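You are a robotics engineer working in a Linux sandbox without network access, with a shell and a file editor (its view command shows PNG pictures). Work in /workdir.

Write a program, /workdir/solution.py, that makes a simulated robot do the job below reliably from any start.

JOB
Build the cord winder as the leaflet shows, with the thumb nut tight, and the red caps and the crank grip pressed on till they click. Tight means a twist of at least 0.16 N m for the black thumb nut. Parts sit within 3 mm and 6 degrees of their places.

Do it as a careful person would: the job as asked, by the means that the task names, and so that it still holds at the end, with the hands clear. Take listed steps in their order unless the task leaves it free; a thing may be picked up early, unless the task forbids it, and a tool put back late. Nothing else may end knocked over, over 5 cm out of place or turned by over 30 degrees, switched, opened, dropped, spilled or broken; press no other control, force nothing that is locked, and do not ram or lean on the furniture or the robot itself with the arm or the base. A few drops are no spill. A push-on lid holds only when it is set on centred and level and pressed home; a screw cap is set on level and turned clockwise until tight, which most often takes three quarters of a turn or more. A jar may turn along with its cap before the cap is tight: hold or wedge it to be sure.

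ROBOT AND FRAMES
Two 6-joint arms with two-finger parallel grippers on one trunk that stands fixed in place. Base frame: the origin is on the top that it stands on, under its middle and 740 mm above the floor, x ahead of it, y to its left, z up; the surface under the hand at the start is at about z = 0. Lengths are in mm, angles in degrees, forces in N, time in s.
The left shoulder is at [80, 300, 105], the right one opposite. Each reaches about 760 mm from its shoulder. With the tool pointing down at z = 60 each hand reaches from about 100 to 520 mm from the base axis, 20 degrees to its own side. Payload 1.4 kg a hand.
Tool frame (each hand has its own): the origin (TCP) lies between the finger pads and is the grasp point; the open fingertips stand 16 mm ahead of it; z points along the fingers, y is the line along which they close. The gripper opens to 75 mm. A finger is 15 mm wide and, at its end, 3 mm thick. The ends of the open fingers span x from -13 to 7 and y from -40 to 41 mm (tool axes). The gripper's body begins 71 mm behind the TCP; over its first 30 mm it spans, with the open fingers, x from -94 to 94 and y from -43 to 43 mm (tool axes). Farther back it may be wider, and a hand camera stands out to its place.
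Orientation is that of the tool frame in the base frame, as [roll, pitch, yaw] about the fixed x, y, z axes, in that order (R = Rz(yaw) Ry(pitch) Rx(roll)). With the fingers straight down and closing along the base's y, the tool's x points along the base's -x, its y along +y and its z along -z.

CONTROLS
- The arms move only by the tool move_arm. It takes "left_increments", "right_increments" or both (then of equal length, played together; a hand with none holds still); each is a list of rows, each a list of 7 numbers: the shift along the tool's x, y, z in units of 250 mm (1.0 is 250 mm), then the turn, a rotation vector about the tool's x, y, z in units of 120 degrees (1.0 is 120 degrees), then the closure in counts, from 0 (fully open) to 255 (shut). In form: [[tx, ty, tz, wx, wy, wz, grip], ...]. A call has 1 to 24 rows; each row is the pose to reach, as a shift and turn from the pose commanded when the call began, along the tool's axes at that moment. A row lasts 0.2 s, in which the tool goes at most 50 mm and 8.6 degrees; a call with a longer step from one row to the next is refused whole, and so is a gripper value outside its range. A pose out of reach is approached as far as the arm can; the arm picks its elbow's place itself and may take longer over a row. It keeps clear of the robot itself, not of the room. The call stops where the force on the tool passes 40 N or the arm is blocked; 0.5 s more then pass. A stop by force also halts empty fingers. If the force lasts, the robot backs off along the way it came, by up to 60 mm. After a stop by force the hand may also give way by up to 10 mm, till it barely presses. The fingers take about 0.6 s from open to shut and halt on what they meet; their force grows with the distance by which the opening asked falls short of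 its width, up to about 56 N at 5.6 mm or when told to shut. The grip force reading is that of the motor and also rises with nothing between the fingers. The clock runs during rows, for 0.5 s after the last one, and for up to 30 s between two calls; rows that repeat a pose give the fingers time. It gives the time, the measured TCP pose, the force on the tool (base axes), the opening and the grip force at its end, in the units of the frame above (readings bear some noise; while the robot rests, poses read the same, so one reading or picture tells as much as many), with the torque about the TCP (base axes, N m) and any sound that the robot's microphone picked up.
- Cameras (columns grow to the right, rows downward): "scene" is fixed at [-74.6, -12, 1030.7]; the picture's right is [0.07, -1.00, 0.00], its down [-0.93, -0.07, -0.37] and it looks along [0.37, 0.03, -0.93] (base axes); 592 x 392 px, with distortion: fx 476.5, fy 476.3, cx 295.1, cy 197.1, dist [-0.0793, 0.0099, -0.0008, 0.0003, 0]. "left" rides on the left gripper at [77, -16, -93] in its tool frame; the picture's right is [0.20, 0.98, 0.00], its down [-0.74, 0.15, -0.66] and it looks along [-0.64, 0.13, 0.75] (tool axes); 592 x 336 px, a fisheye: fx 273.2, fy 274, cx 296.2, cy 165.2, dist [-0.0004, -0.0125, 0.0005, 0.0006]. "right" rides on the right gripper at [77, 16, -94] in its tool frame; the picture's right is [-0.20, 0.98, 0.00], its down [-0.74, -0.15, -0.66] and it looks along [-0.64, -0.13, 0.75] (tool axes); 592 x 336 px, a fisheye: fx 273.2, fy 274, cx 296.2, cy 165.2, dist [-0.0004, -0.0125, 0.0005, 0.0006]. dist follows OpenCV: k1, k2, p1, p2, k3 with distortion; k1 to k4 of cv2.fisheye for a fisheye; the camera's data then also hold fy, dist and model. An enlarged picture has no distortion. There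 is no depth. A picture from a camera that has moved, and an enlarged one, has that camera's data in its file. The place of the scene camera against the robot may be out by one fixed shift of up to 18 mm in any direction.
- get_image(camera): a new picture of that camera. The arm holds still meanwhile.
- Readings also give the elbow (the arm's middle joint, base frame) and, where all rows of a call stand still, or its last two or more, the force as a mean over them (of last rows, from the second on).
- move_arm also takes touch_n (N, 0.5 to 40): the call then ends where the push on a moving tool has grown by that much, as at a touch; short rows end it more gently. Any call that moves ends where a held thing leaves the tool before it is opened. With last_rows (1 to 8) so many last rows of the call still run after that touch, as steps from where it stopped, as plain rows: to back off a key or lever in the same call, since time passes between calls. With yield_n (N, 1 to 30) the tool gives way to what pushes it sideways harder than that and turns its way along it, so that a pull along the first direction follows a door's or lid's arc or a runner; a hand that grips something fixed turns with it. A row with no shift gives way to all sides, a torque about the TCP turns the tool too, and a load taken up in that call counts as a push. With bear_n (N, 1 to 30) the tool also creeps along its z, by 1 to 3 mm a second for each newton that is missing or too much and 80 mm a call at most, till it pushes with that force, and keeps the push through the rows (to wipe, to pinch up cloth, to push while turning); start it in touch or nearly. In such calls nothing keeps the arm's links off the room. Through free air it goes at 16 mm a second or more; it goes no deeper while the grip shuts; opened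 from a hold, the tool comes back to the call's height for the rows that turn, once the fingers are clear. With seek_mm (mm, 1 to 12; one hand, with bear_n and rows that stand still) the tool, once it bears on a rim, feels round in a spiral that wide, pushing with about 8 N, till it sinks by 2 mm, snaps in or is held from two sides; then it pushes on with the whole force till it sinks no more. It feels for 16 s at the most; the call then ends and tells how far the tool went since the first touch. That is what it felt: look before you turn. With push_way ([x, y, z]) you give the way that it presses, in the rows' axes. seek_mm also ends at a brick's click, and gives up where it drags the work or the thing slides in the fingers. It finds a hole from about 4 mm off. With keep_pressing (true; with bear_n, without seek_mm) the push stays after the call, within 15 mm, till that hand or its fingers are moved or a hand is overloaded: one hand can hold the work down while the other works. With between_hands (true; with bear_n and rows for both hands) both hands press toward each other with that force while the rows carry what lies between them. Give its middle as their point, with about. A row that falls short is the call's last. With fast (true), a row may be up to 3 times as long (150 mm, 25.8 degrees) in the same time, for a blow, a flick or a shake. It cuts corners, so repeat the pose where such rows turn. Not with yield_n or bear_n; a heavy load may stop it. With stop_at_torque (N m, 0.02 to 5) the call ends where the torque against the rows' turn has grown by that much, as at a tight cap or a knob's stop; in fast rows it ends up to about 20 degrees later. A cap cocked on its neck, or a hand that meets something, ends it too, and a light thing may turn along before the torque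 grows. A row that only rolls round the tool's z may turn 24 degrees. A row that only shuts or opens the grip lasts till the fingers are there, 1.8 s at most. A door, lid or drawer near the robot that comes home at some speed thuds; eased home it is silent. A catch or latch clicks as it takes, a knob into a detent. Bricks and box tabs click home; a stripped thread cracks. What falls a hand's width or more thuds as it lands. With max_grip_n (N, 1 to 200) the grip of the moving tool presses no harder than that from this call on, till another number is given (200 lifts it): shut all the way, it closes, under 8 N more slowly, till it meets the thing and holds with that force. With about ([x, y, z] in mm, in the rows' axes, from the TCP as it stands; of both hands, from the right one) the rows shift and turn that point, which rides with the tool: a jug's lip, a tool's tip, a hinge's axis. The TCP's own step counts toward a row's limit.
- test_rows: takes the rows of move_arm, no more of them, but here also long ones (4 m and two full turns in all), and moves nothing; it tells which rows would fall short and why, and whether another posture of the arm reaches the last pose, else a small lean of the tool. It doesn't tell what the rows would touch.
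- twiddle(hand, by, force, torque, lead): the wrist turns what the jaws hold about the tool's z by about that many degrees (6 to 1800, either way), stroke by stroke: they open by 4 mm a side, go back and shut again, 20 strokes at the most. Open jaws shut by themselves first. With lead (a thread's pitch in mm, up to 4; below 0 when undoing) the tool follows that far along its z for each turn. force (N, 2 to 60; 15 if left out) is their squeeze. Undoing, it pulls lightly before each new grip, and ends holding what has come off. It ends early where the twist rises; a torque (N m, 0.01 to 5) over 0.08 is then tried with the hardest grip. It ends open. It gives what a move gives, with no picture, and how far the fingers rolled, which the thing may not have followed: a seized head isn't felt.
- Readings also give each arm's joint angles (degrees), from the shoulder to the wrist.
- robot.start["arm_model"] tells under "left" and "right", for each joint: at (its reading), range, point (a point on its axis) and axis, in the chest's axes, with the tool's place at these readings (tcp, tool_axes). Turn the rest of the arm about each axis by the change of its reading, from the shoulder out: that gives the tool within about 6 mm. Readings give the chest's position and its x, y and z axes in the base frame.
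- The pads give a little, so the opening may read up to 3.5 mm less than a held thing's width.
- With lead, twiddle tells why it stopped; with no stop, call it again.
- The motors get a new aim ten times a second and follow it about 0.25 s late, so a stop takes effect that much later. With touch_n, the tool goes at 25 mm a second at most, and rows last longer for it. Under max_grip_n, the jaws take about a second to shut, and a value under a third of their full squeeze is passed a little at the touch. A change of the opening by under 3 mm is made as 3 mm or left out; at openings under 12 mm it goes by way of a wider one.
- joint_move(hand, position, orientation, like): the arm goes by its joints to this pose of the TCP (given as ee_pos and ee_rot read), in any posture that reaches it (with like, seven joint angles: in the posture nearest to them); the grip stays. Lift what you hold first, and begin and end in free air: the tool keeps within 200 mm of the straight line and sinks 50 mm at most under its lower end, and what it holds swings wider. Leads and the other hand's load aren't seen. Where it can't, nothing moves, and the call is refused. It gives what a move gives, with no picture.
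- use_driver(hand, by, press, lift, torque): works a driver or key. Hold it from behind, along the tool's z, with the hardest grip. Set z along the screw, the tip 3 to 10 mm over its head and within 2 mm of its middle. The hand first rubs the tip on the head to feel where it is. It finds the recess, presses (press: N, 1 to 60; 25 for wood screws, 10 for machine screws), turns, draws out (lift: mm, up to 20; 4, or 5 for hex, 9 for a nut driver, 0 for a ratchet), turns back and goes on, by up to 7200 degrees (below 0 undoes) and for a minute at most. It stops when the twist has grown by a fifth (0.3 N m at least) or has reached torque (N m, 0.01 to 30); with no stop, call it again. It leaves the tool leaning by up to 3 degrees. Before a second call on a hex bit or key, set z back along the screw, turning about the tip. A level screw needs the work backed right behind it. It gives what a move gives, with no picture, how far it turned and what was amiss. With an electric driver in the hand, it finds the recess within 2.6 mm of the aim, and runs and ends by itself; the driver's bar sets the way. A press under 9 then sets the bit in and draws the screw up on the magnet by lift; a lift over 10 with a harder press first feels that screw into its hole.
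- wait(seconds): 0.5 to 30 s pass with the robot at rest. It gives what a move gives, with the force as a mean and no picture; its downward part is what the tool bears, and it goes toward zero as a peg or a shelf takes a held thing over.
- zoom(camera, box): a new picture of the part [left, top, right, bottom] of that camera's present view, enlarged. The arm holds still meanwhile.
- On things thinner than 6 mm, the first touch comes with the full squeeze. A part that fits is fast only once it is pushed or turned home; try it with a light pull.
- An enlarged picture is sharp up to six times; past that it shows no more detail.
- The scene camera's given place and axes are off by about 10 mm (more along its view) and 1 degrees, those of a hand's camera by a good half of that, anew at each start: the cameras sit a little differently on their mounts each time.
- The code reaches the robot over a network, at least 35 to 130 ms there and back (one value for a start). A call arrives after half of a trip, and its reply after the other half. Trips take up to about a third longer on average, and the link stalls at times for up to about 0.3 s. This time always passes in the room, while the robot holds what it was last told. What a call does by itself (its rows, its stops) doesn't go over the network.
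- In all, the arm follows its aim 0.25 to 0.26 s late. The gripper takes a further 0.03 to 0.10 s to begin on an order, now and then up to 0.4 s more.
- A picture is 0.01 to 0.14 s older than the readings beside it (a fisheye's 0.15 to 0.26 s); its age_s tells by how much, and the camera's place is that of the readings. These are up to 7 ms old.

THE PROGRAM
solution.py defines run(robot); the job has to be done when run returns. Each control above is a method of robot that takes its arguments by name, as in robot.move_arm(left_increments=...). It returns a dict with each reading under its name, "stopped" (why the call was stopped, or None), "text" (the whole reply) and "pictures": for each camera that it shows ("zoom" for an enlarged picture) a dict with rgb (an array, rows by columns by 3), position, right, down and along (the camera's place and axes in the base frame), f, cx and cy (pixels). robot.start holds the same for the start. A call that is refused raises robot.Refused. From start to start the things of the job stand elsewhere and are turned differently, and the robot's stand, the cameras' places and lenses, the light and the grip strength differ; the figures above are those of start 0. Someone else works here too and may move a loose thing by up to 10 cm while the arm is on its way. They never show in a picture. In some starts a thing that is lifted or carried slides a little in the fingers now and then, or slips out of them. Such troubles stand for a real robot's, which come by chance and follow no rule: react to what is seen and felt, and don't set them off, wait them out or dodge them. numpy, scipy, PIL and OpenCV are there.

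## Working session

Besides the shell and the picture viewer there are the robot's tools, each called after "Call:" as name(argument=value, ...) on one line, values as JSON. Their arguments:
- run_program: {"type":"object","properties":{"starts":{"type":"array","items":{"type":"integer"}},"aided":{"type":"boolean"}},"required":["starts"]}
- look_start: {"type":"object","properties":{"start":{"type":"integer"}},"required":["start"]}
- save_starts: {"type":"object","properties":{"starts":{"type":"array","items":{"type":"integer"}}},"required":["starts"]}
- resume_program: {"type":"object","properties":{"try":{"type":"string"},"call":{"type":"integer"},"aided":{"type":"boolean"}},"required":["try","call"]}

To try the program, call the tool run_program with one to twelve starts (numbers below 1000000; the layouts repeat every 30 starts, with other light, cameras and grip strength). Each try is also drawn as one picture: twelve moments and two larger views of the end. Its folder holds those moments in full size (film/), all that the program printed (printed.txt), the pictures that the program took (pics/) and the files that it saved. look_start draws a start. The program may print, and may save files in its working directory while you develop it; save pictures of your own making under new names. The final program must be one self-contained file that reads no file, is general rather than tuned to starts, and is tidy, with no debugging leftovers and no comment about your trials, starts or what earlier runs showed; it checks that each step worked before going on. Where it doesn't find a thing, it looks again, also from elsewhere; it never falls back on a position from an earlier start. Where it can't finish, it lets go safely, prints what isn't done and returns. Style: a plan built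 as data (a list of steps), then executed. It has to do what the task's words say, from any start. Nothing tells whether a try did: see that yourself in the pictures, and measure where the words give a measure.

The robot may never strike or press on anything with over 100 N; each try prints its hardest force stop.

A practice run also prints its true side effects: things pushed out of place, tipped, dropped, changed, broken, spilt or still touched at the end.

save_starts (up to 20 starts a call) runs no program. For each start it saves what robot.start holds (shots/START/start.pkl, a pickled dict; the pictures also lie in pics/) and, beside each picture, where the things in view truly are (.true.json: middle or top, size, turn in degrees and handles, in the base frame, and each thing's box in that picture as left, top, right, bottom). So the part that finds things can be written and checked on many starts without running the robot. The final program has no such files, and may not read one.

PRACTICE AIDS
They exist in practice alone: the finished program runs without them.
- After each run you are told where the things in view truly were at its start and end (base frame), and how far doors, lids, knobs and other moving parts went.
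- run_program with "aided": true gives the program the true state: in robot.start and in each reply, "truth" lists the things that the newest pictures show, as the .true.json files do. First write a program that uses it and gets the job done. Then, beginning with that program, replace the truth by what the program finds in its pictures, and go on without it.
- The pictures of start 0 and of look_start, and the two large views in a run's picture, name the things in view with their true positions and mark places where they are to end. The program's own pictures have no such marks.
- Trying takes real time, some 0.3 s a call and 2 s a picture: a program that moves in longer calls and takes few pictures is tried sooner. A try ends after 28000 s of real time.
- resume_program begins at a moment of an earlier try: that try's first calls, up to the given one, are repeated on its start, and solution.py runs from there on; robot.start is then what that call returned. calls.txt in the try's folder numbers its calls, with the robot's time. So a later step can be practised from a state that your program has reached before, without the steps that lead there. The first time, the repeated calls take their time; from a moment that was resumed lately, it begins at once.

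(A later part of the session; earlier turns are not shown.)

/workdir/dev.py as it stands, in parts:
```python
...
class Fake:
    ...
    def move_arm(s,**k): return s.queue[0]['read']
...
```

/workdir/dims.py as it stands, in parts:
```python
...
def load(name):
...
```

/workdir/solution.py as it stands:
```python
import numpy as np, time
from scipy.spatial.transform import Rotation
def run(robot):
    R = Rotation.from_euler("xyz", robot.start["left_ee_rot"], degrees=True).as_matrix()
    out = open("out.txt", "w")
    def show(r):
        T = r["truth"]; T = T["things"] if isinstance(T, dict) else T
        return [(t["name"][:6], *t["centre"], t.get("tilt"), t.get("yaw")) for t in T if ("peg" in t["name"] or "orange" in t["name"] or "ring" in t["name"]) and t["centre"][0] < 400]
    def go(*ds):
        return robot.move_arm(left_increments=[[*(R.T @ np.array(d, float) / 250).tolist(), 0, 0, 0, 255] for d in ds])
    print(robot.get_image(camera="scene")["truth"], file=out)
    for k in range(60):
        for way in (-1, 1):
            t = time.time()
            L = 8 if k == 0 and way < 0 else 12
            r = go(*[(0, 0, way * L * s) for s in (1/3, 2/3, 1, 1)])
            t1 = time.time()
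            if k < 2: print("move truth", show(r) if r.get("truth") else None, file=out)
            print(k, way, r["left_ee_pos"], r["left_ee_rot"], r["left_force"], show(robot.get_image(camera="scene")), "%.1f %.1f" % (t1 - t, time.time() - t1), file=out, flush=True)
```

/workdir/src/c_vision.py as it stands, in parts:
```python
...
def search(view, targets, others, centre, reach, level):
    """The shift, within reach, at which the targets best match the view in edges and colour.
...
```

```bash
cd /workdir && cut -c1-420 runs/045_start20/out.txt | sed -n '1,14p;60,64p;120,124p'
```

```text
[{'name': 'orange disc', 'centre': [333.0, -4.0, 46.0], 'size': [150.0, 150.0, 32.0], 'yaw': -154.0, 'tilt': 0, 'foot_top_z': [30.0, 62.0]}, {'name': 'yellow disc', 'centre': [228.0, -338.0, 14.0], 'size': [150.0, 150.0, 28.0], 'yaw': -65.0, 'tilt': 0, 'foot_top_z': [0.0, 28.0]}, {'name': 'white ring', 'centre': [540.0, -10.0, 5.0], 'size': [30.0, 30.0, 10.0], 'yaw': -98.0, 'tilt': 0, 'foot_top_z': [0.0, 10.0]}, {'na
move truth [('orange', 333.0, -4.0, 46.0, 0, -154.0), ('blue p', 376.0, -33.0, 69.0, 0, -93.0), ('blue p', 330.0, -56.0, 69.0, 0, -140.0), ('blue p', 379.0, 19.0, 69.0, 0, -140.0), ('blue p', 286.0, -27.0, 69.0, 0, -165.0), ('blue p', 337.0, 47.0, 72.0, 2, -120.0)]
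0 -1 [335.3, 42.6, 87.5] [179.6, 19.9, 155.7] [-0.1, 0.0, 0.9] [('orange', 333.0, -4.0, 46.0, 0, -154.0), ('blue p', 376.0, -33.0, 69.0, 0, -93.0), ('blue p', 330.0, -56.0, 69.0, 0, -140.0), ('blue p', 379.0, 19.0, 69.0, 0, -140.0), ('blue p', 286.0, -27.0, 69.0, 0, -165.0), ('blue p', 337.0, 47.0, 72.0, 2, -120.0)] 1.9 0.8
move truth [('orange', 333.0, -4.0, 46.0, 0, -153.0), ('blue p', 376.0, -33.0, 69.0, 0, -93.0), ('blue p', 330.0, -56.0, 69.0, 0, -140.0), ('blue p', 379.0, 19.0, 69.0, 0, -139.0), ('blue p', 286.0, -28.0, 69.0, 0, -165.0), ('blue p', 336.0, 47.0, 77.0, 2, -120.0)]
0 1 [334.9, 43.0, 92.7] [179.5, 19.7, 155.6] [-0.8, 1.2, -2.3] [('orange', 333.0, -4.0, 46.0, 0, -153.0), ('blue p', 376.0, -33.0, 69.0, 0, -93.0), ('blue p', 330.0, -56.0, 69.0, 0, -140.0), ('blue p', 379.0, 19.0, 69.0, 0, -139.0), ('blue p', 286.0, -28.0, 69.0, 0, -165.0), ('blue p', 336.0, 47.0, 77.0, 2, -120.0)] 3.8 0.9
move truth [('orange', 333.0, -4.0, 46.0, 0, -153.0), ('blue p', 376.0, -33.0, 69.0, 0, -93.0), ('blue p', 330.0, -56.0, 69.0, 0, -140.0), ('blue p', 379.0, 19.0, 69.0, 0, -140.0), ('blue p', 286.0, -27.0, 69.0, 0, -165.0), ('blue p', 337.0, 47.0, 72.0, 2, -120.0)]
1 -1 [335.3, 42.4, 87.3] [179.6, 19.8, 155.6] [-0.7, 0.4, 0.5] [('orange', 333.0, -4.0, 46.0, 0, -153.0), ('blue p', 376.0, -33.0, 69.0, 0, -93.0), ('blue p', 330.0, -56.0, 69.0, 0, -140.0), ('blue p', 379.0, 19.0, 69.0, 0, -140.0), ('blue p', 286.0, -27.0, 69.0, 0, -165.0), ('blue p', 337.0, 47.0, 72.0, 2, -120.0)] 3.6 0.8
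move truth [('orange', 333.0, -4.0, 46.0, 0, -153.0), ('blue p', 376.0, -33.0, 69.0, 0, -93.0), ('blue p', 330.0, -56.0, 69.0, 0, -140.0), ('blue p', 379.0, 19.0, 69.0, 0, -139.0), ('blue p', 286.0, -28.0, 69.0, 0, -165.0), ('blue p', 337.0, 47.0, 77.0, 2, -120.0)]
1 1 [334.8, 42.6, 93.2] [179.5, 19.5, 155.6] [-1.9, 2.0, -1.5] [('orange', 333.0, -4.0, 46.0, 0, -153.0), ('blue p', 376.0, -33.0, 69.0, 0, -93.0), ('blue p', 330.0, -56.0, 69.0, 0, -140.0), ('blue p', 379.0, 19.0, 69.0, 0, -139.0), ('blue p', 286.0, -28.0, 69.0, 0, -165.0), ('blue p', 337.0, 47.0, 77.0, 2, -120.0)] 2.2 0.7
2 -1 [335.2, 42.3, 87.1] [179.6, 19.8, 155.6] [-0.1, 0.7, 1.6] [('orange', 333.0, -4.0, 46.0, 0, -154.0), ('blue p', 376.0, -33.0, 69.0, 0, -93.0), ('blue p', 330.0, -56.0, 69.0, 0, -140.0), ('blue p', 379.0, 19.0, 69.0, 0, -140.0), ('blue p', 286.0, -27.0, 69.0, 0, -165.0), ('blue p', 337.0, 47.0, 71.0, 2, -120.0)] 2.0 0.7
2 1 [335.1, 42.5, 92.6] [179.5, 19.6, 155.6] [-1.4, 2.0, -1.0] [('orange', 333.0, -4.0, 46.0, 0, -153.0), ('blue p', 376.0, -33.0, 69.0, 0, -93.0), ('blue p', 330.0, -56.0, 69.0, 0, -140.0), ('blue p', 379.0, 19.0, 69.0, 0, -139.0), ('blue p', 286.0, -28.0, 69.0, 0, -165.0), ('blue p', 337.0, 47.0, 77.0, 2, -120.0)] 2.2 0.7
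3 -1 [334.7, 42.4, 85.5] [179.5, 19.8, 155.6] [0.2, -0.1, 1.5] [('orange', 333.0, -4.0, 46.0, 0, -153.0), ('blue p', 376.0, -33.0, 69.0, 0, -93.0), ('blue p', 330.0, -56.0, 69.0, 0, -140.0), ('blue p', 379.0, 19.0, 69.0, 0, -140.0), ('blue p', 286.0, -27.0, 69.0, 0, -165.0), ('blue p', 337.0, 47.0, 70.0, 2, -120.0)] 2.6 0.8
3 1 [334.5, 42.7, 91.3] [179.5, 19.5, 155.6] [-2.1, 0.9, -1.4] [('orange', 333.0, -4.0, 46.0, 0, -153.0), ('blue p', 376.0, -32.0, 69.0, 0, -92.0), ('blue p', 330.0, -56.0, 69.0, 0, -139.0), ('blue p', 379.0, 20.0, 69.0, 0, -139.0), ('blue p', 287.0, -28.0, 69.0, 0, -164.0), ('blue p', 336.0, 47.0, 76.0, 2, -120.0)] 3.7 0.8
4 -1 [335.3, 42.7, 87.3] [179.6, 19.7, 155.7] [-0.7, -0.2, 1.6] [('orange', 333.0, -4.0, 46.0, 0, -153.0), ('blue p', 376.0, -33.0, 69.0, 0, -93.0), ('blue p', 330.0, -56.0, 69.0, 0, -140.0), ('blue p', 379.0, 19.0, 69.0, 0, -139.0), ('blue p', 286.0, -28.0, 69.0, 0, -165.0), ('blue p', 337.0, 47.0, 72.0, 2, -120.0)] 3.4 0.8
27 -1 [333.9, 42.3, 86.6] [179.7, 19.5, 155.6] [0.5, 0.3, 1.0] [('orange', 333.0, -4.0, 46.0, 0, -152.0), ('blue p', 377.0, -32.0, 69.0, 0, -91.0), ('blue p', 331.0, -56.0, 69.0, 0, -139.0), ('blue p', 379.0, 20.0, 69.0, 0, -138.0), ('blue p', 287.0, -29.0, 69.0, 0, -164.0), ('blue p', 336.0, 47.0, 71.0, 2, -120.0)] 3.2 0.6
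27 1 [334.3, 43.1, 93.0] [179.6, 19.3, 155.7] [-2.1, 1.8, -1.9] [('orange', 333.0, -4.0, 46.0, 0, -152.0), ('blue p', 377.0, -31.0, 69.0, 0, -91.0), ('blue p', 331.0, -56.0, 69.0, 0, -138.0), ('blue p', 379.0, 21.0, 69.0, 0, -138.0), ('blue p', 287.0, -29.0, 69.0, 0, -163.0), ('blue p', 335.0, 47.0, 77.0, 2, -120.0)] 2.2 0.5
28 -1 [334.2, 42.2, 87.5] [179.7, 19.5, 155.6] [-0.1, 0.1, 1.1] [('orange', 333.0, -5.0, 46.0, 0, -152.0), ('blue p', 377.0, -32.0, 69.0, 0, -91.0), ('blue p', 331.0, -56.0, 69.0, 0, -139.0), ('blue p', 379.0, 20.0, 69.0, 0, -138.0), ('blue p', 287.0, -29.0, 69.0, 0, -164.0), ('blue p', 336.0, 47.0, 72.0, 2, -120.0)] 2.9 0.6
28 1 [333.4, 42.4, 92.3] [179.6, 19.3, 155.5] [-2.2, 2.3, -2.0] [('orange', 333.0, -5.0, 46.0, 0, -152.0), ('blue p', 377.0, -31.0, 69.0, 0, -91.0), ('blue p', 332.0, -56.0, 69.0, 0, -138.0), ('blue p', 379.0, 21.0, 69.0, 0, -138.0), ('blue p', 287.0, -29.0, 69.0, 0, -163.0), ('blue p', 335.0, 47.0, 77.0, 2, -120.0)] 2.5 0.5
29 -1 [333.4, 42.3, 85.1] [179.7, 19.5, 155.6] [1.2, -1.2, 1.8] [('orange', 333.0, -5.0, 46.0, 0, -152.0), ('blue p', 377.0, -31.0, 69.0, 0, -91.0), ('blue p', 332.0, -56.0, 69.0, 0, -138.0), ('blue p', 379.0, 21.0, 69.0, 0, -138.0), ('blue p', 287.0, -29.0, 69.0, 0, -163.0), ('blue p', 335.0, 47.0, 69.0, 2, -120.0)] 2.4 0.6
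57 -1 [334.3, 43.0, 85.2] [179.7, 19.5, 155.7] [0.5, -0.2, 1.1] [('orange', 333.0, -5.0, 46.0, 0, -152.0), ('blue p', 377.0, -32.0, 69.0, 0, -91.0), ('blue p', 332.0, -56.0, 69.0, 0, -139.0), ('blue p', 379.0, 20.0, 69.0, 0, -138.0), ('blue p', 287.0, -29.0, 69.0, 0, -164.0), ('blue p', 335.0, 47.0, 69.0, 2, -120.0)] 2.3 0.5
57 1 [333.9, 42.7, 91.8] [179.6, 19.3, 155.6] [-1.7, 1.3, -1.9] [('orange', 333.0, -4.0, 46.0, 0, -151.0), ('blue p', 377.0, -31.0, 69.0, 0, -91.0), ('blue p', 332.0, -56.0, 69.0, 0, -138.0), ('blue p', 379.0, 21.0, 69.0, 0, -137.0), ('blue p', 287.0, -29.0, 69.0, 0, -163.0), ('blue p', 335.0, 47.0, 76.0, 2, -120.0)] 2.1 0.4
58 -1 [334.2, 42.3, 87.7] [179.7, 19.5, 155.6] [1.3, -1.3, 0.6] [('orange', 333.0, -5.0, 46.0, 0, -152.0), ('blue p', 377.0, -32.0, 69.0, 0, -91.0), ('blue p', 331.0, -56.0, 69.0, 0, -139.0), ('blue p', 379.0, 20.0, 69.0, 0, -138.0), ('blue p', 287.0, -29.0, 69.0, 0, -164.0), ('blue p', 336.0, 47.0, 72.0, 2, -120.0)] 2.6 0.6
58 1 [334.0, 42.8, 92.1] [179.6, 19.3, 155.6] [-2.0, 1.2, -2.5] [('orange', 333.0, -5.0, 46.0, 0, -152.0), ('blue p', 377.0, -31.0, 69.0, 0, -91.0), ('blue p', 332.0, -56.0, 69.0, 0, -139.0), ('blue p', 379.0, 21.0, 69.0, 0, -138.0), ('blue p', 287.0, -29.0, 69.0, 0, -164.0), ('blue p', 335.0, 47.0, 76.0, 2, -120.0)] 2.3 0.6
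59 -1 [333.7, 42.5, 85.9] [179.6, 19.5, 155.6] [0.8, -0.9, 1.7] [('orange', 333.0, -5.0, 46.0, 0, -152.0), ('blue p', 377.0, -32.0, 69.0, 0, -91.0), ('blue p', 332.0, -56.0, 69.0, 0, -139.0), ('blue p', 379.0, 20.0, 69.0, 0, -138.0), ('blue p', 287.0, -29.0, 69.0, 0, -164.0), ('blue p', 335.0, 47.0, 70.0, 2, -120.0)] 1.4 0.5
```

```bash
cd /workdir && cat > y2.py <<'EOF'
import numpy as np, time, pickle
from scipy.spatial.transform import Rotation
def run(robot):
    R = Rotation.from_euler("xyz", robot.start["left_ee_rot"], degrees=True).as_matrix()
    out = open("out.txt", "w"); log = []
    rng = np.random.default_rng(0)
    def show(r):
        T = r["truth"]
        return [(*t["centre"], t.get("tilt"), t.get("yaw")) for t in T if ("peg" in t["name"] or "orange" in t["name"] or "ring" in t["name"]) and t["centre"][0] < 420 and t["centre"][1] > -150]
    def go(rows):
        return robot.move_arm(left_increments=[[*(R.T @ np.array(d[:3], float) / 250).tolist(), *(R.T @ np.array(d[3:], float) / 120).tolist(), 255] for d in rows])
    robot.get_image(camera="left")
    go([(0, 0, -4, 0, 0, 0)] * 2)
    z = [-2, -5, -2, 2, 5, 2] * 3 + [-2, -5, -2, 2]
    def turn(a, b):
        w = np.radians([a, b, 0]); foot = np.array([0, 0, -30.0])
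        return np.r_[-np.cross(w, foot), a, b, 0]
    modes = {
        "plain": lambda k: np.r_[0, 0, z[k], 0, 0, 0],
        "out": lambda k: np.r_[0, 5, z[k], 0, 0, 0],
        "in": lambda k: np.r_[0, -5, z[k], 0, 0, 0],
        "tilt": lambda k: np.r_[0, 0, z[k], 0, 0, 0] + turn(4, 0) * (1 if k < 11 else -1),
        "turn": lambda k: np.r_[z[k], 4, 0, 0, 0, 0],
        "press": lambda k: np.r_[0, 0, z[k] - 6, 0, 0, 0],
    }
    t0 = time.time()
    for rnd in range(14):
        for name, f in modes.items():
            for rep in range(4):
                r = go([f(k) + np.r_[rng.normal(0, 0.4, 2), 0, 0, 0, 0] for k in range(22)] + [np.zeros(6)] * 2)
                log.append((rnd, name, show(r)))
                print(rnd, name, r["stopped"], r.get("heard"), r["left_ee_pos"], r["left_ee_rot"], r["left_force"], show(r), file=out, flush=True)
        pickle.dump(log, open("log.pkl", "wb"))
        if time.time() - t0 > 2700: break
EOF
cp y2.py solution.py
```

```text
(no output)
```

Call:
resume_program(try="041_start20", call=333, aided=true)

```text
start 20: the program ran to its end; ended at 1739 s after 242 calls; force stops 0; side effects: wind peg5 is still touched; picture: runs/046_start20/film.png
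truly, at the start (base frame, mm): orange disc middle [254.0, 189.0, 16.0], turned -111.0 degrees; yellow disc middle [228.0, -338.0, 14.0], turned -65.0 degrees; white ring middle [540.0, -10.0, 5.0], turned -98.0 degrees; white ring middle [447.0, 22.0, 5.0], turned -85.0 degrees; blue peg middle [404.0, 295.0, 31.0], turned -83.0 degrees; blue peg middle [387.0, 193.0, 31.0], turned -93.0 degrees; blue peg middle [435.0, 125.0, 31.0], turned -91.0 degrees; blue peg middle [461.0, 191.0, 31.0], turned -124.0 degrees; blue peg middle [546.0, 94.0, 31.0], turned -88.0 degrees; blue peg middle [502.0, 148.0, 31.0], turned -115.0 degrees; grey roller middle [538.0, -195.0, 15.0], turned -72.0 degrees; grey roller middle [458.0, -274.0, 15.0], turned -59.0 degrees; black thumb nut middle [451.0, -85.0, 9.0], turned -68.0 degrees; green crank grip middle [507.0, -91.0, 20.0], turned -114.0 degrees; red cap middle [508.0, -134.0, 8.0], turned -114.0 degrees; red cap middle [401.0, -400.0, 8.0], turned -110.0 degrees
truly, at the end (base frame, mm): orange disc middle [333.0, -5.0, 46.0], turned -155.0 degrees; yellow disc middle [228.0, -338.0, 14.0], turned -65.0 degrees; white ring middle [543.0, -12.0, 5.0], turned -97.0 degrees; blue peg middle [375.0, -35.0, 69.0], turned -92.0 degrees; blue peg middle [354.0, -19.0, 48.0], turned 142.0 degrees; blue peg middle [525.0, 19.0, 10.0], turned 178.0 degrees; blue peg middle [302.0, 15.0, 48.0], turned 148.0 degrees; blue peg middle [546.0, 94.0, 31.0], turned -88.0 degrees; blue peg middle [337.0, 47.0, 70.0], turned -123.0 degrees; grey roller middle [312.0, -145.0, 61.0], turned -72.0 degrees; grey roller middle [354.0, -145.0, 61.0], turned -35.0 degrees; black thumb nut middle [451.0, -85.0, 9.0], turned -68.0 degrees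; green crank grip middle [507.0, -91.0, 20.0], turned -114.0 degrees; red cap middle [312.0, -145.0, 85.0], turned -155.0 degrees; red cap middle [354.0, -145.0, 85.0], turned -68.0 degrees; leaflet middle [678.0, 21.0, 133.0], turned -89.0 degrees
```

```bash
cd /workdir && cat > y2a.py <<'EOF'
import pickle,sys,numpy as np,glob
L=pickle.load(open(glob.glob(f'runs/{sys.argv[1]}*/log.pkl')[0],'rb'))
def rel(S):
    d=S[0]; c,s=np.cos(np.radians(d[4])),np.sin(np.radians(d[4]))
    return [(round((p[0]-d[0])*c+(p[1]-d[1])*s),round(-(p[0]-d[0])*s+(p[1]-d[1])*c),int(p[2]),p[3],int((p[4]-d[4]+180)%360-180)) for p in S[1:]]
prev=None
for k,(rnd,name,S) in enumerate(L):
    r=rel(S)
    if prev is None or len(r)!=len(prev) or any(abs(a[2]-b[2])>1 or abs(a[3]-b[3])>1 or abs(a[4]-b[4])>2 or abs(a[0]-b[0])>3 or abs(a[1]-b[1])>3 for a,b in zip(r[1:-1],prev[1:-1])) or abs(r[0][4]-prev[0][4])>3:
        print(k,rnd,name,S[0][3:],r)
    prev=r
print(len(L))
EOF
python3 y2a.py 046; sed -n '1,24p' runs/046_start20/out.txt | cut -c1-130
```

```text
0 0 plain (0, -153.0) [(-26, 44, 69, 0, 61), (26, 45, 69, 0, 14), (-51, 0, 69, 0, 14), (52, 1, 69, 0, -11), (-26, -44, 72, 2, 33)]
77 3 out (0, -152.0) [(-26, 45, 69, 0, 60), (26, 45, 69, 0, 8), (-52, 0, 69, 0, 14), (52, 0, 69, 0, -15), (-27, -45, 70, 2, 32)]
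103 4 out (0, -154.0) [(-26, 45, 69, 0, 60), (26, 45, 69, 1, 3), (-53, 39, 48, 90, -3), (51, 1, 69, 1, -17), (-27, -45, 72, 1, 34)]
104 4 in (0, -154.0) [(-25, 45, 69, 0, 60), (26, 45, 69, 0, 3), (52, 0, 69, 0, -17), (-26, -44, 71, 2, 34)]
106 4 in (0, -154.0) [(-26, 45, 69, 0, 64), (26, 45, 69, 0, -1), (52, 0, 69, 0, -15), (-26, -44, 70, 2, 32)]
107 4 in (0, -155.0) [(-26, 45, 69, 0, 63), (26, 45, 69, 0, -7), (52, 1, 69, 0, -24), (-25, -45, 69, 2, 33)]
116 4 press (0, -153.0) [(-26, 45, 69, 0, 70), (25, 45, 69, 0, -12), (52, 1, 69, 0, -10), (-26, -45, 72, 1, 31)]
121 5 plain (0, -154.0) [(-26, 45, 69, 0, 62), (-11, 23, 48, 90, -60), (22, -30, 48, 90, -53), (-25, -45, 71, 0, 32)]
240
0 plain None None [334.4, 42.6, 87.4] [179.5, 19.6, 155.6] [-1.9, 1.5, -0.8] [(333.0, -4.0, 46.0, 0, -153.0), (376.0, -32.0, 69.0,
0 plain None None [334.6, 42.8, 86.6] [179.5, 19.5, 155.6] [-2.7, 1.1, -1.7] [(333.0, -4.0, 46.0, 0, -153.0), (377.0, -32.0, 69.0,
0 plain None None [334.3, 42.6, 86.8] [179.5, 19.4, 155.6] [-0.7, 2.4, -1.3] [(333.0, -4.0, 46.0, 0, -153.0), (377.0, -32.0, 69.0,
0 plain None None [334.5, 43.0, 86.1] [179.5, 19.4, 155.6] [-0.6, 0.2, 0.8] [(333.0, -4.0, 46.0, 0, -152.0), (377.0, -32.0, 69.0, 
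0 out None None [334.0, 42.5, 86.6] [179.9, 19.5, 155.5] [-1.9, 2.9, -0.8] [(333.0, -4.0, 46.0, 0, -152.0), (377.0, -32.0, 69.0, 0
0 out None None [333.6, 42.8, 87.0] [180.0, 19.6, 155.5] [-3.4, 3.1, -1.3] [(333.0, -4.0, 46.0, 0, -152.0), (377.0, -32.0, 69.0, 0
0 out None None [334.6, 42.8, 86.9] [-179.9, 19.7, 155.5] [-2.7, 2.6, -1.4] [(333.0, -5.0, 46.0, 0, -153.0), (377.0, -32.0, 69.0, 
0 out None None [334.8, 42.3, 86.7] [180.0, 19.7, 155.5] [-2.6, 3.6, -1.9] [(333.0, -5.0, 46.0, 0, -153.0), (377.0, -33.0, 69.0, 0
0 in None None [336.0, 41.8, 86.3] [179.2, 19.4, 155.6] [2.0, -2.4, 1.2] [(333.0, -6.0, 46.0, 0, -154.0), (376.0, -34.0, 69.0, 0, 
0 in None None [335.8, 41.6, 86.0] [179.1, 19.3, 155.6] [1.3, -1.9, 0.1] [(333.0, -6.0, 46.0, 0, -154.0), (376.0, -34.0, 69.0, 0, 
0 in None None [335.7, 41.6, 86.6] [179.0, 19.2, 155.5] [1.4, -1.7, 0.5] [(333.0, -6.0, 46.0, 0, -153.0), (377.0, -34.0, 69.0, 0, 
0 in None None [336.0, 41.8, 85.4] [179.0, 19.4, 155.6] [1.6, -2.9, 1.2] [(333.0, -6.0, 46.0, 0, -154.0), (376.0, -34.0, 69.0, 0, 
0 tilt None None [334.6, 42.9, 86.9] [179.9, 19.6, 155.5] [-2.2, 3.0, -1.0] [(333.0, -4.0, 46.0, 0, -153.0), (376.0, -33.0, 69.0, 
0 tilt None None [334.1, 42.5, 87.2] [179.6, 19.9, 155.4] [-2.6, 2.5, -0.6] [(333.0, -5.0, 46.0, 0, -153.0), (376.0, -33.0, 69.0, 
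0 tilt None None [334.8, 43.1, 87.4] [-179.9, 19.8, 155.7] [-1.4, 3.0, -0.6] [(333.0, -4.0, 46.0, 0, -153.0), (376.0, -33.0, 69.0,
0 tilt None None [334.2, 42.9, 87.0] [-179.9, 19.7, 155.5] [-2.7, 3.1, -2.2] [(333.0, -4.0, 46.0, 0, -153.0), (376.0, -32.0, 69.0,
0 turn None None [334.4, 42.9, 86.4] [-179.9, 19.7, 155.4] [-2.1, 1.9, -1.1] [(333.0, -4.0, 46.0, 0, -153.0), (376.0, -32.0, 69.0,
0 turn None None [333.7, 42.9, 87.3] [-179.9, 19.6, 155.4] [-1.7, 2.5, -1.1] [(333.0, -4.0, 46.0, 0, -152.0), (377.0, -31.0, 69.0,
0 turn None None [334.8, 43.0, 87.3] [-179.8, 19.6, 155.4] [-2.7, 1.8, -0.1] [(333.0, -4.0, 46.0, 0, -153.0), (376.0, -32.0, 69.0,
0 turn None None [333.7, 43.0, 87.3] [-179.9, 19.7, 155.5] [-1.5, 2.2, -1.2] [(333.0, -4.0, 46.0, 0, -152.0), (377.0, -32.0, 69.0,
0 press None None [335.5, 42.3, 86.1] [179.9, 19.7, 155.4] [-1.0, 0.9, -0.5] [(333.0, -5.0, 46.0, 0, -154.0), (376.0, -34.0, 69.0,
0 press None None [335.3, 42.0, 85.4] [179.8, 19.8, 155.4] [-2.2, 1.5, -1.5] [(333.0, -5.0, 46.0, 0, -154.0), (376.0, -34.0, 69.0,
0 press None None [335.4, 42.3, 85.9] [179.6, 19.7, 155.4] [-4.0, 4.1, -2.7] [(333.0, -5.0, 46.0, 0, -154.0), (375.0, -34.0, 69.0,
0 press None None [336.3, 42.4, 86.6] [179.6, 19.9, 155.5] [-1.7, 1.7, -0.2] [(333.0, -5.0, 46.0, 0, -155.0), (375.0, -35.0, 69.0,
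```

```bash
cd /workdir && cat runs/03[0-9]_*/out.txt runs/04*/out.txt 2>/dev/null | grep "PLUNGE blue" > tmp/pl.txt; wc -l tmp/pl.txt; grep -c BLOCKED tmp/pl.txt; grep BLOCKED tmp/pl.txt | head -20; head -5 tmp/pl.txt; python3 - <<'EOF'
import re,numpy as np
A=np.array([[float(x) for x in re.search(r'23.5 \[([^\]]*)\]',l).group(1).split()] for l in open('/workdir/tmp/pl.txt')])
print(np.percentile(np.hypot(A[:,0],A[:,1]),[10,50,90,99]),np.percentile(A[:,2],[1,10,50,90,99]))
EOF
cat src/g_grasp.py
```

```text
230 tmp/pl.txt
66
[239 289] PLUNGE blue peg 1 23.5 [ 0.16  0.62 -3.06] F [-0.9, 2.4, -0.2] BLOCKED
[255 296] PLUNGE blue peg 1 23.5 [-0.84 -0.81 -2.78] F [1.1, -0.6, 0.9] BLOCKED
[278 326] PLUNGE blue peg 2 23.5 [ 0.12 -0.45 -3.4 ] F [-1.3, 1.6, 1.3] BLOCKED
[256 324] PLUNGE blue peg 2 23.5 [-0.58 -0.08 -4.9 ] F [-0.2, 0.9, 0.4] BLOCKED
[246 300] PLUNGE blue peg 1 23.5 [ 0.27  0.72 -5.43] F [-2.2, 1.6, -0.3] BLOCKED
[267 332] PLUNGE blue peg 2 23.5 [-0.33  0.05 -4.8 ] F [-0.8, 1.4, 0.0] BLOCKED
[227 288] PLUNGE blue peg 1 23.5 [-0.47  0.52 -3.19] F [-2.3, 2.5, -0.4] BLOCKED
[251 321] PLUNGE blue peg 2 23.5 [ 0.73 -0.61 -3.82] F [-1.0, 0.5, 0.9] BLOCKED
[295 384] PLUNGE blue peg 4 23.5 [ 0.31 -1.22 -4.82] F [0.4, 0.7, 1.7] BLOCKED
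[240 315] PLUNGE blue peg 1 23.5 [-0.06  0.91 -4.3 ] F [-1.6, 1.2, -0.6] BLOCKED
[268 334] PLUNGE blue peg 2 23.5 [ 0.5   0.25 -3.55] F [-1.7, 1.6, -0.3] BLOCKED
[263 325] PLUNGE blue peg 2 23.5 [-1.    0.03 -5.25] F [-1.9, 2.2, 0.2] BLOCKED
[227 281] PLUNGE blue peg 1 23.5 [-1.96 -2.7  -3.17] F [-1.9, 2.5, 0.5] BLOCKED
[247 308] PLUNGE blue peg 1 23.5 [-0.83  0.15 -4.16] F [-2.2, 3.5, -1.3] BLOCKED
[270 340] PLUNGE blue peg 2 23.5 [ 0.34 -0.42 -2.15] F [0.0, 1.1, 1.1] BLOCKED
[328 391] PLUNGE blue peg 1 23.5 [ 0.14 -0.07 -4.59] F [-2.7, 3.1, -0.9] BLOCKED
[358 428] PLUNGE blue peg 2 23.5 [-0.34 -0.87 -2.7 ] F [-0.4, 0.0, 0.7] BLOCKED
[355 453] PLUNGE blue peg 1 23.5 [-0.96  0.37 -5.28] F [-2.5, 2.7, -1.8] BLOCKED
[385 489] PLUNGE blue peg 2 23.5 [-0.    0.28 -2.38] F [-0.7, 1.0, 0.6] BLOCKED
[423 530] PLUNGE blue peg 3 23.5 [-0.22 -0.68 -3.58] F [0.2, 1.1, 0.3] BLOCKED
[239 289] PLUNGE blue peg 1 23.5 [ 0.16  0.62 -3.06] F [-0.9, 2.4, -0.2] BLOCKED
[240 291] PLUNGE blue peg 1 23.5 [ 0.19  0.43 -6.96] F [0.2, -0.4, 0.5] 
[262 321] PLUNGE blue peg 2 23.5 [-0.57 -0.05 -5.53] F [-0.6, 1.4, 0.5] 
[283 351] PLUNGE blue peg 3 23.5 [ -0.25   0.64 -10.05] F [-2.1, 2.4, -0.5] 
[306 382] PLUNGE blue peg 4 23.5 [-0.32  0.28 -8.29] F [-1.5, 2.1, -0.5] 
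[0.28405926 0.70918703 1.51738019 2.87158508] [-11.1853  -9.315   -6.99    -2.909   -1.1267]


# ------------------------------------------------------------------ choosing a grasp

PINCH, FINGERTIP = 11.0, 16.0
HOVER, ABOVE, GAP = 50.0, 22.0, 6.0
PICK_PLAY, RELEASE_PLAY = 13.0, 8.0
# The hand's tilt and its swing from the arm's own direction that are liked best at each new attempt.
MANNERS = [(20, 0), (27, 20), (20, -20), (14, 0), (27, -30), (20, 30)]
TILTS, BACKWARD_TILTS = (7, 14, 20, 27, 34, 41), (0, -7, -14, -21)
# A fallen part is taken with this tilt, from the side of its top, and put down with the opposite one.
RIGHTING_TILT = 45


class Step:
    """One thing to be done with a part at a post, which stands at a place on the plate or on a carrier.

    gates: the heights at which the part may catch on its way down, the first being the post's end,
    each with how well the part has to be centred there; seat: the height of its foot at the end.
    """

    def __init__(self, name, action, kind, carrier, at, gates, seat):
        self.name, self.action, self.kind, self.carrier = name, action, kind, carrier
        self.at, self.gates, self.top, self.seat = at, gates, gates[0][0], seat

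    def pose(self, table, height):
        """The pose of the part with its foot at this height on the post."""
        return (table.fitted(self.carrier)[0].pose if self.carrier else np.eye(4)) @ shift(*self.at, height)


def grasp_pose(foot, kind, bearing, tilt):
    """The tool as it holds an upright part whose foot is at the given point."""
    corner = (FINGERTIP - PINCH) * math.cos(math.radians(tilt)) + 6 * abs(math.sin(math.radians(tilt)))
    return hand_pose(foot + UP * (kind.tips + corner), bearing, tilt) @ shift(z=-PINCH)


def ease(arm, tools, opening, cloud):
    """How comfortably the hand takes these poses: 0 with room to spare, -99 not at all."""
    joints = [arm.joints_for(tool) for tool in tools]
    room, reaches = min(map(joint_room, joints)), [arm.reach_to(tool[:3, 3]) for tool in tools]
    if room < 1.5 or min(reaches) < 120:
        return -99.0
    cloud = cloud[cloud[:, 2] > min(lowest_point(arm, q, opening) for q in joints) - 1]
    backs = [body.corners()[:, 2].min() for tool in tools for body in hand_bodies(arm, tool, opening)[2:]]
    free = min(*backs, *(clearance(arm, q, opening, cloud) for q in joints))
    if free < 1.5 or not arm.unfolded(joints):
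        return -99.0
    return 1.5 * min(free - 8, 0) + 0.5 * min(room - 6, 0) + 0.06 * min(500 - max(reaches), 0)


def sight_room(camera, point, cloud):
    """How far the line of sight to the point passes from the things that rise above it."""
    cloud = cloud[(cloud[:, 2] > point[2] + 2) & (np.linalg.norm(cloud - point, axis=1) < 150)] - point
    way = unit(camera - point)
    return np.linalg.norm(cloud - np.outer(np.maximum(cloud @ way, 0), way), axis=1).min(initial=FAR)


def best_bearing(liked, rate, bearings=None):
    """The best rating and its bearing; the farther from the liked one, the worse."""
    best = (-99.0, liked)
    for bearing in sorted(liked + np.arange(-100, 101, 10) if bearings is None else bearings,
                          key=lambda bearing: abs(wrap(bearing - liked))):
        cost = (wrap(bearing - liked) / 45) ** 2
        if -cost > best[0]:
            best = max(best, (rate(bearing) - cost, bearing))
    return best


def lowest_hold(step):
    """The height down to which the hand can take the part before the post's end meets its palm."""
    return max(step.seat, step.top - step.kind.tips - 66)


def wanted_yaw(table, kind):
    """The turn of a disc in its place: the crank toward the robot, the holes over the pegs."""
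    return wrap(heading(table.fitted(ORANGE)[0].pose[:2, 0]), 60) if kind is YELLOW else 0.0


class Grasp:
    """How one arm takes a part and, for a step, brings it to its post: a tilt, and a bearing at each end."""

    def __init__(self, arm, table, part, step, tilt, swing):
        self.arm, self.part, self.tilt, self.cloud = arm, part, tilt, table.cloud([part])
        along = heading(part.pose[:2, 0]) + np.array([180] if tilt == RIGHTING_TILT else [180, 0])
        self.rating, self.pick_bearing = best_bearing(
            arm.bearing_to(part.middle) + swing, self.rate_pick, along if part.kind.lying else None)
        if step and self.rating > -99:
            turn = wanted_yaw(table, part.kind) - heading(part.pose[:2, 0])
            bearings = self.pick_bearing + turn + np.arange(0, 360, 60) if part.kind.marks else None
            rating, self.place_bearing = best_bearing(
                arm.bearing_to(step.pose(table, 0)[:3, 3]) + swing,
                lambda bearing: self.rate_place(table, step, bearing, turn), bearings)
            self.rating += rating

    def rate_pick(self, bearing):
        tool = grasp_pose(self.part.pose[:3, 3], self.part.kind, bearing, self.tilt)
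        tools = [tool @ shift(z=-back) for back in (0, HOVER / 2, HOVER)] + [shift(z=30) @ tool]
        return ease(self.arm, tools, self.part.kind.width + PICK_PLAY, self.cloud)

    def rate_place(self, table, step, bearing, turn):
        tools = [grasp_pose(step.pose(table, height)[:3, 3], step.kind, bearing, self.tilt)
                 for height in (lowest_hold(step), step.top + ABOVE)]
        room = sight_room((tools[1] @ self.arm.mount)[:3, 3], step.pose(table, step.top)[:3, 3], self.cloud)
        askew = step.kind is YELLOW and abs(wrap(bearing - self.pick_bearing - turn)) > 1
        return ease(self.arm, tools, step.kind.width + RELEASE_PLAY, self.cloud) + 0.2 * min(room - 25, 0) - 1.2 * askew


def tilts_for(part, step, liked):
    """The tilts with which the part may be taken, each with its cost, the best liked first."""
    tilts = sorted(TILTS if step else TILTS + BACKWARD_TILTS, key=lambda tilt: abs(tilt - liked - 2))
    costs = [(tilt, ((tilt - liked) / 12) ** 2 + 12 * part.fallen) for tilt in tilts]
    if part.fallen:
        return [] if step else [(RIGHTING_TILT, 0)] + costs
    return costs


def choose_grasp(arms, table, parts, step, attempt):
    """The easiest way to take one of the parts, for the step or just to set it aside; None if there is none."""
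    options = sorted(((arm, part) for part in parts for arm in arms),
                     key=lambda option: option[0].reach_to(option[1].middle))
    (liked, swing), best = MANNERS[attempt % len(MANNERS)], None
    for arm, part in options:
        for tilt, cost in tilts_for(part, step, liked):
            grasp = Grasp(arm, table, part, step, tilt, swing)
            grasp.rating -= cost
            if best is None or grasp.rating > best.rating:
                best = grasp
            if best.rating > -2.5:
                return best
    return best if best and best.rating > -45 else None
```

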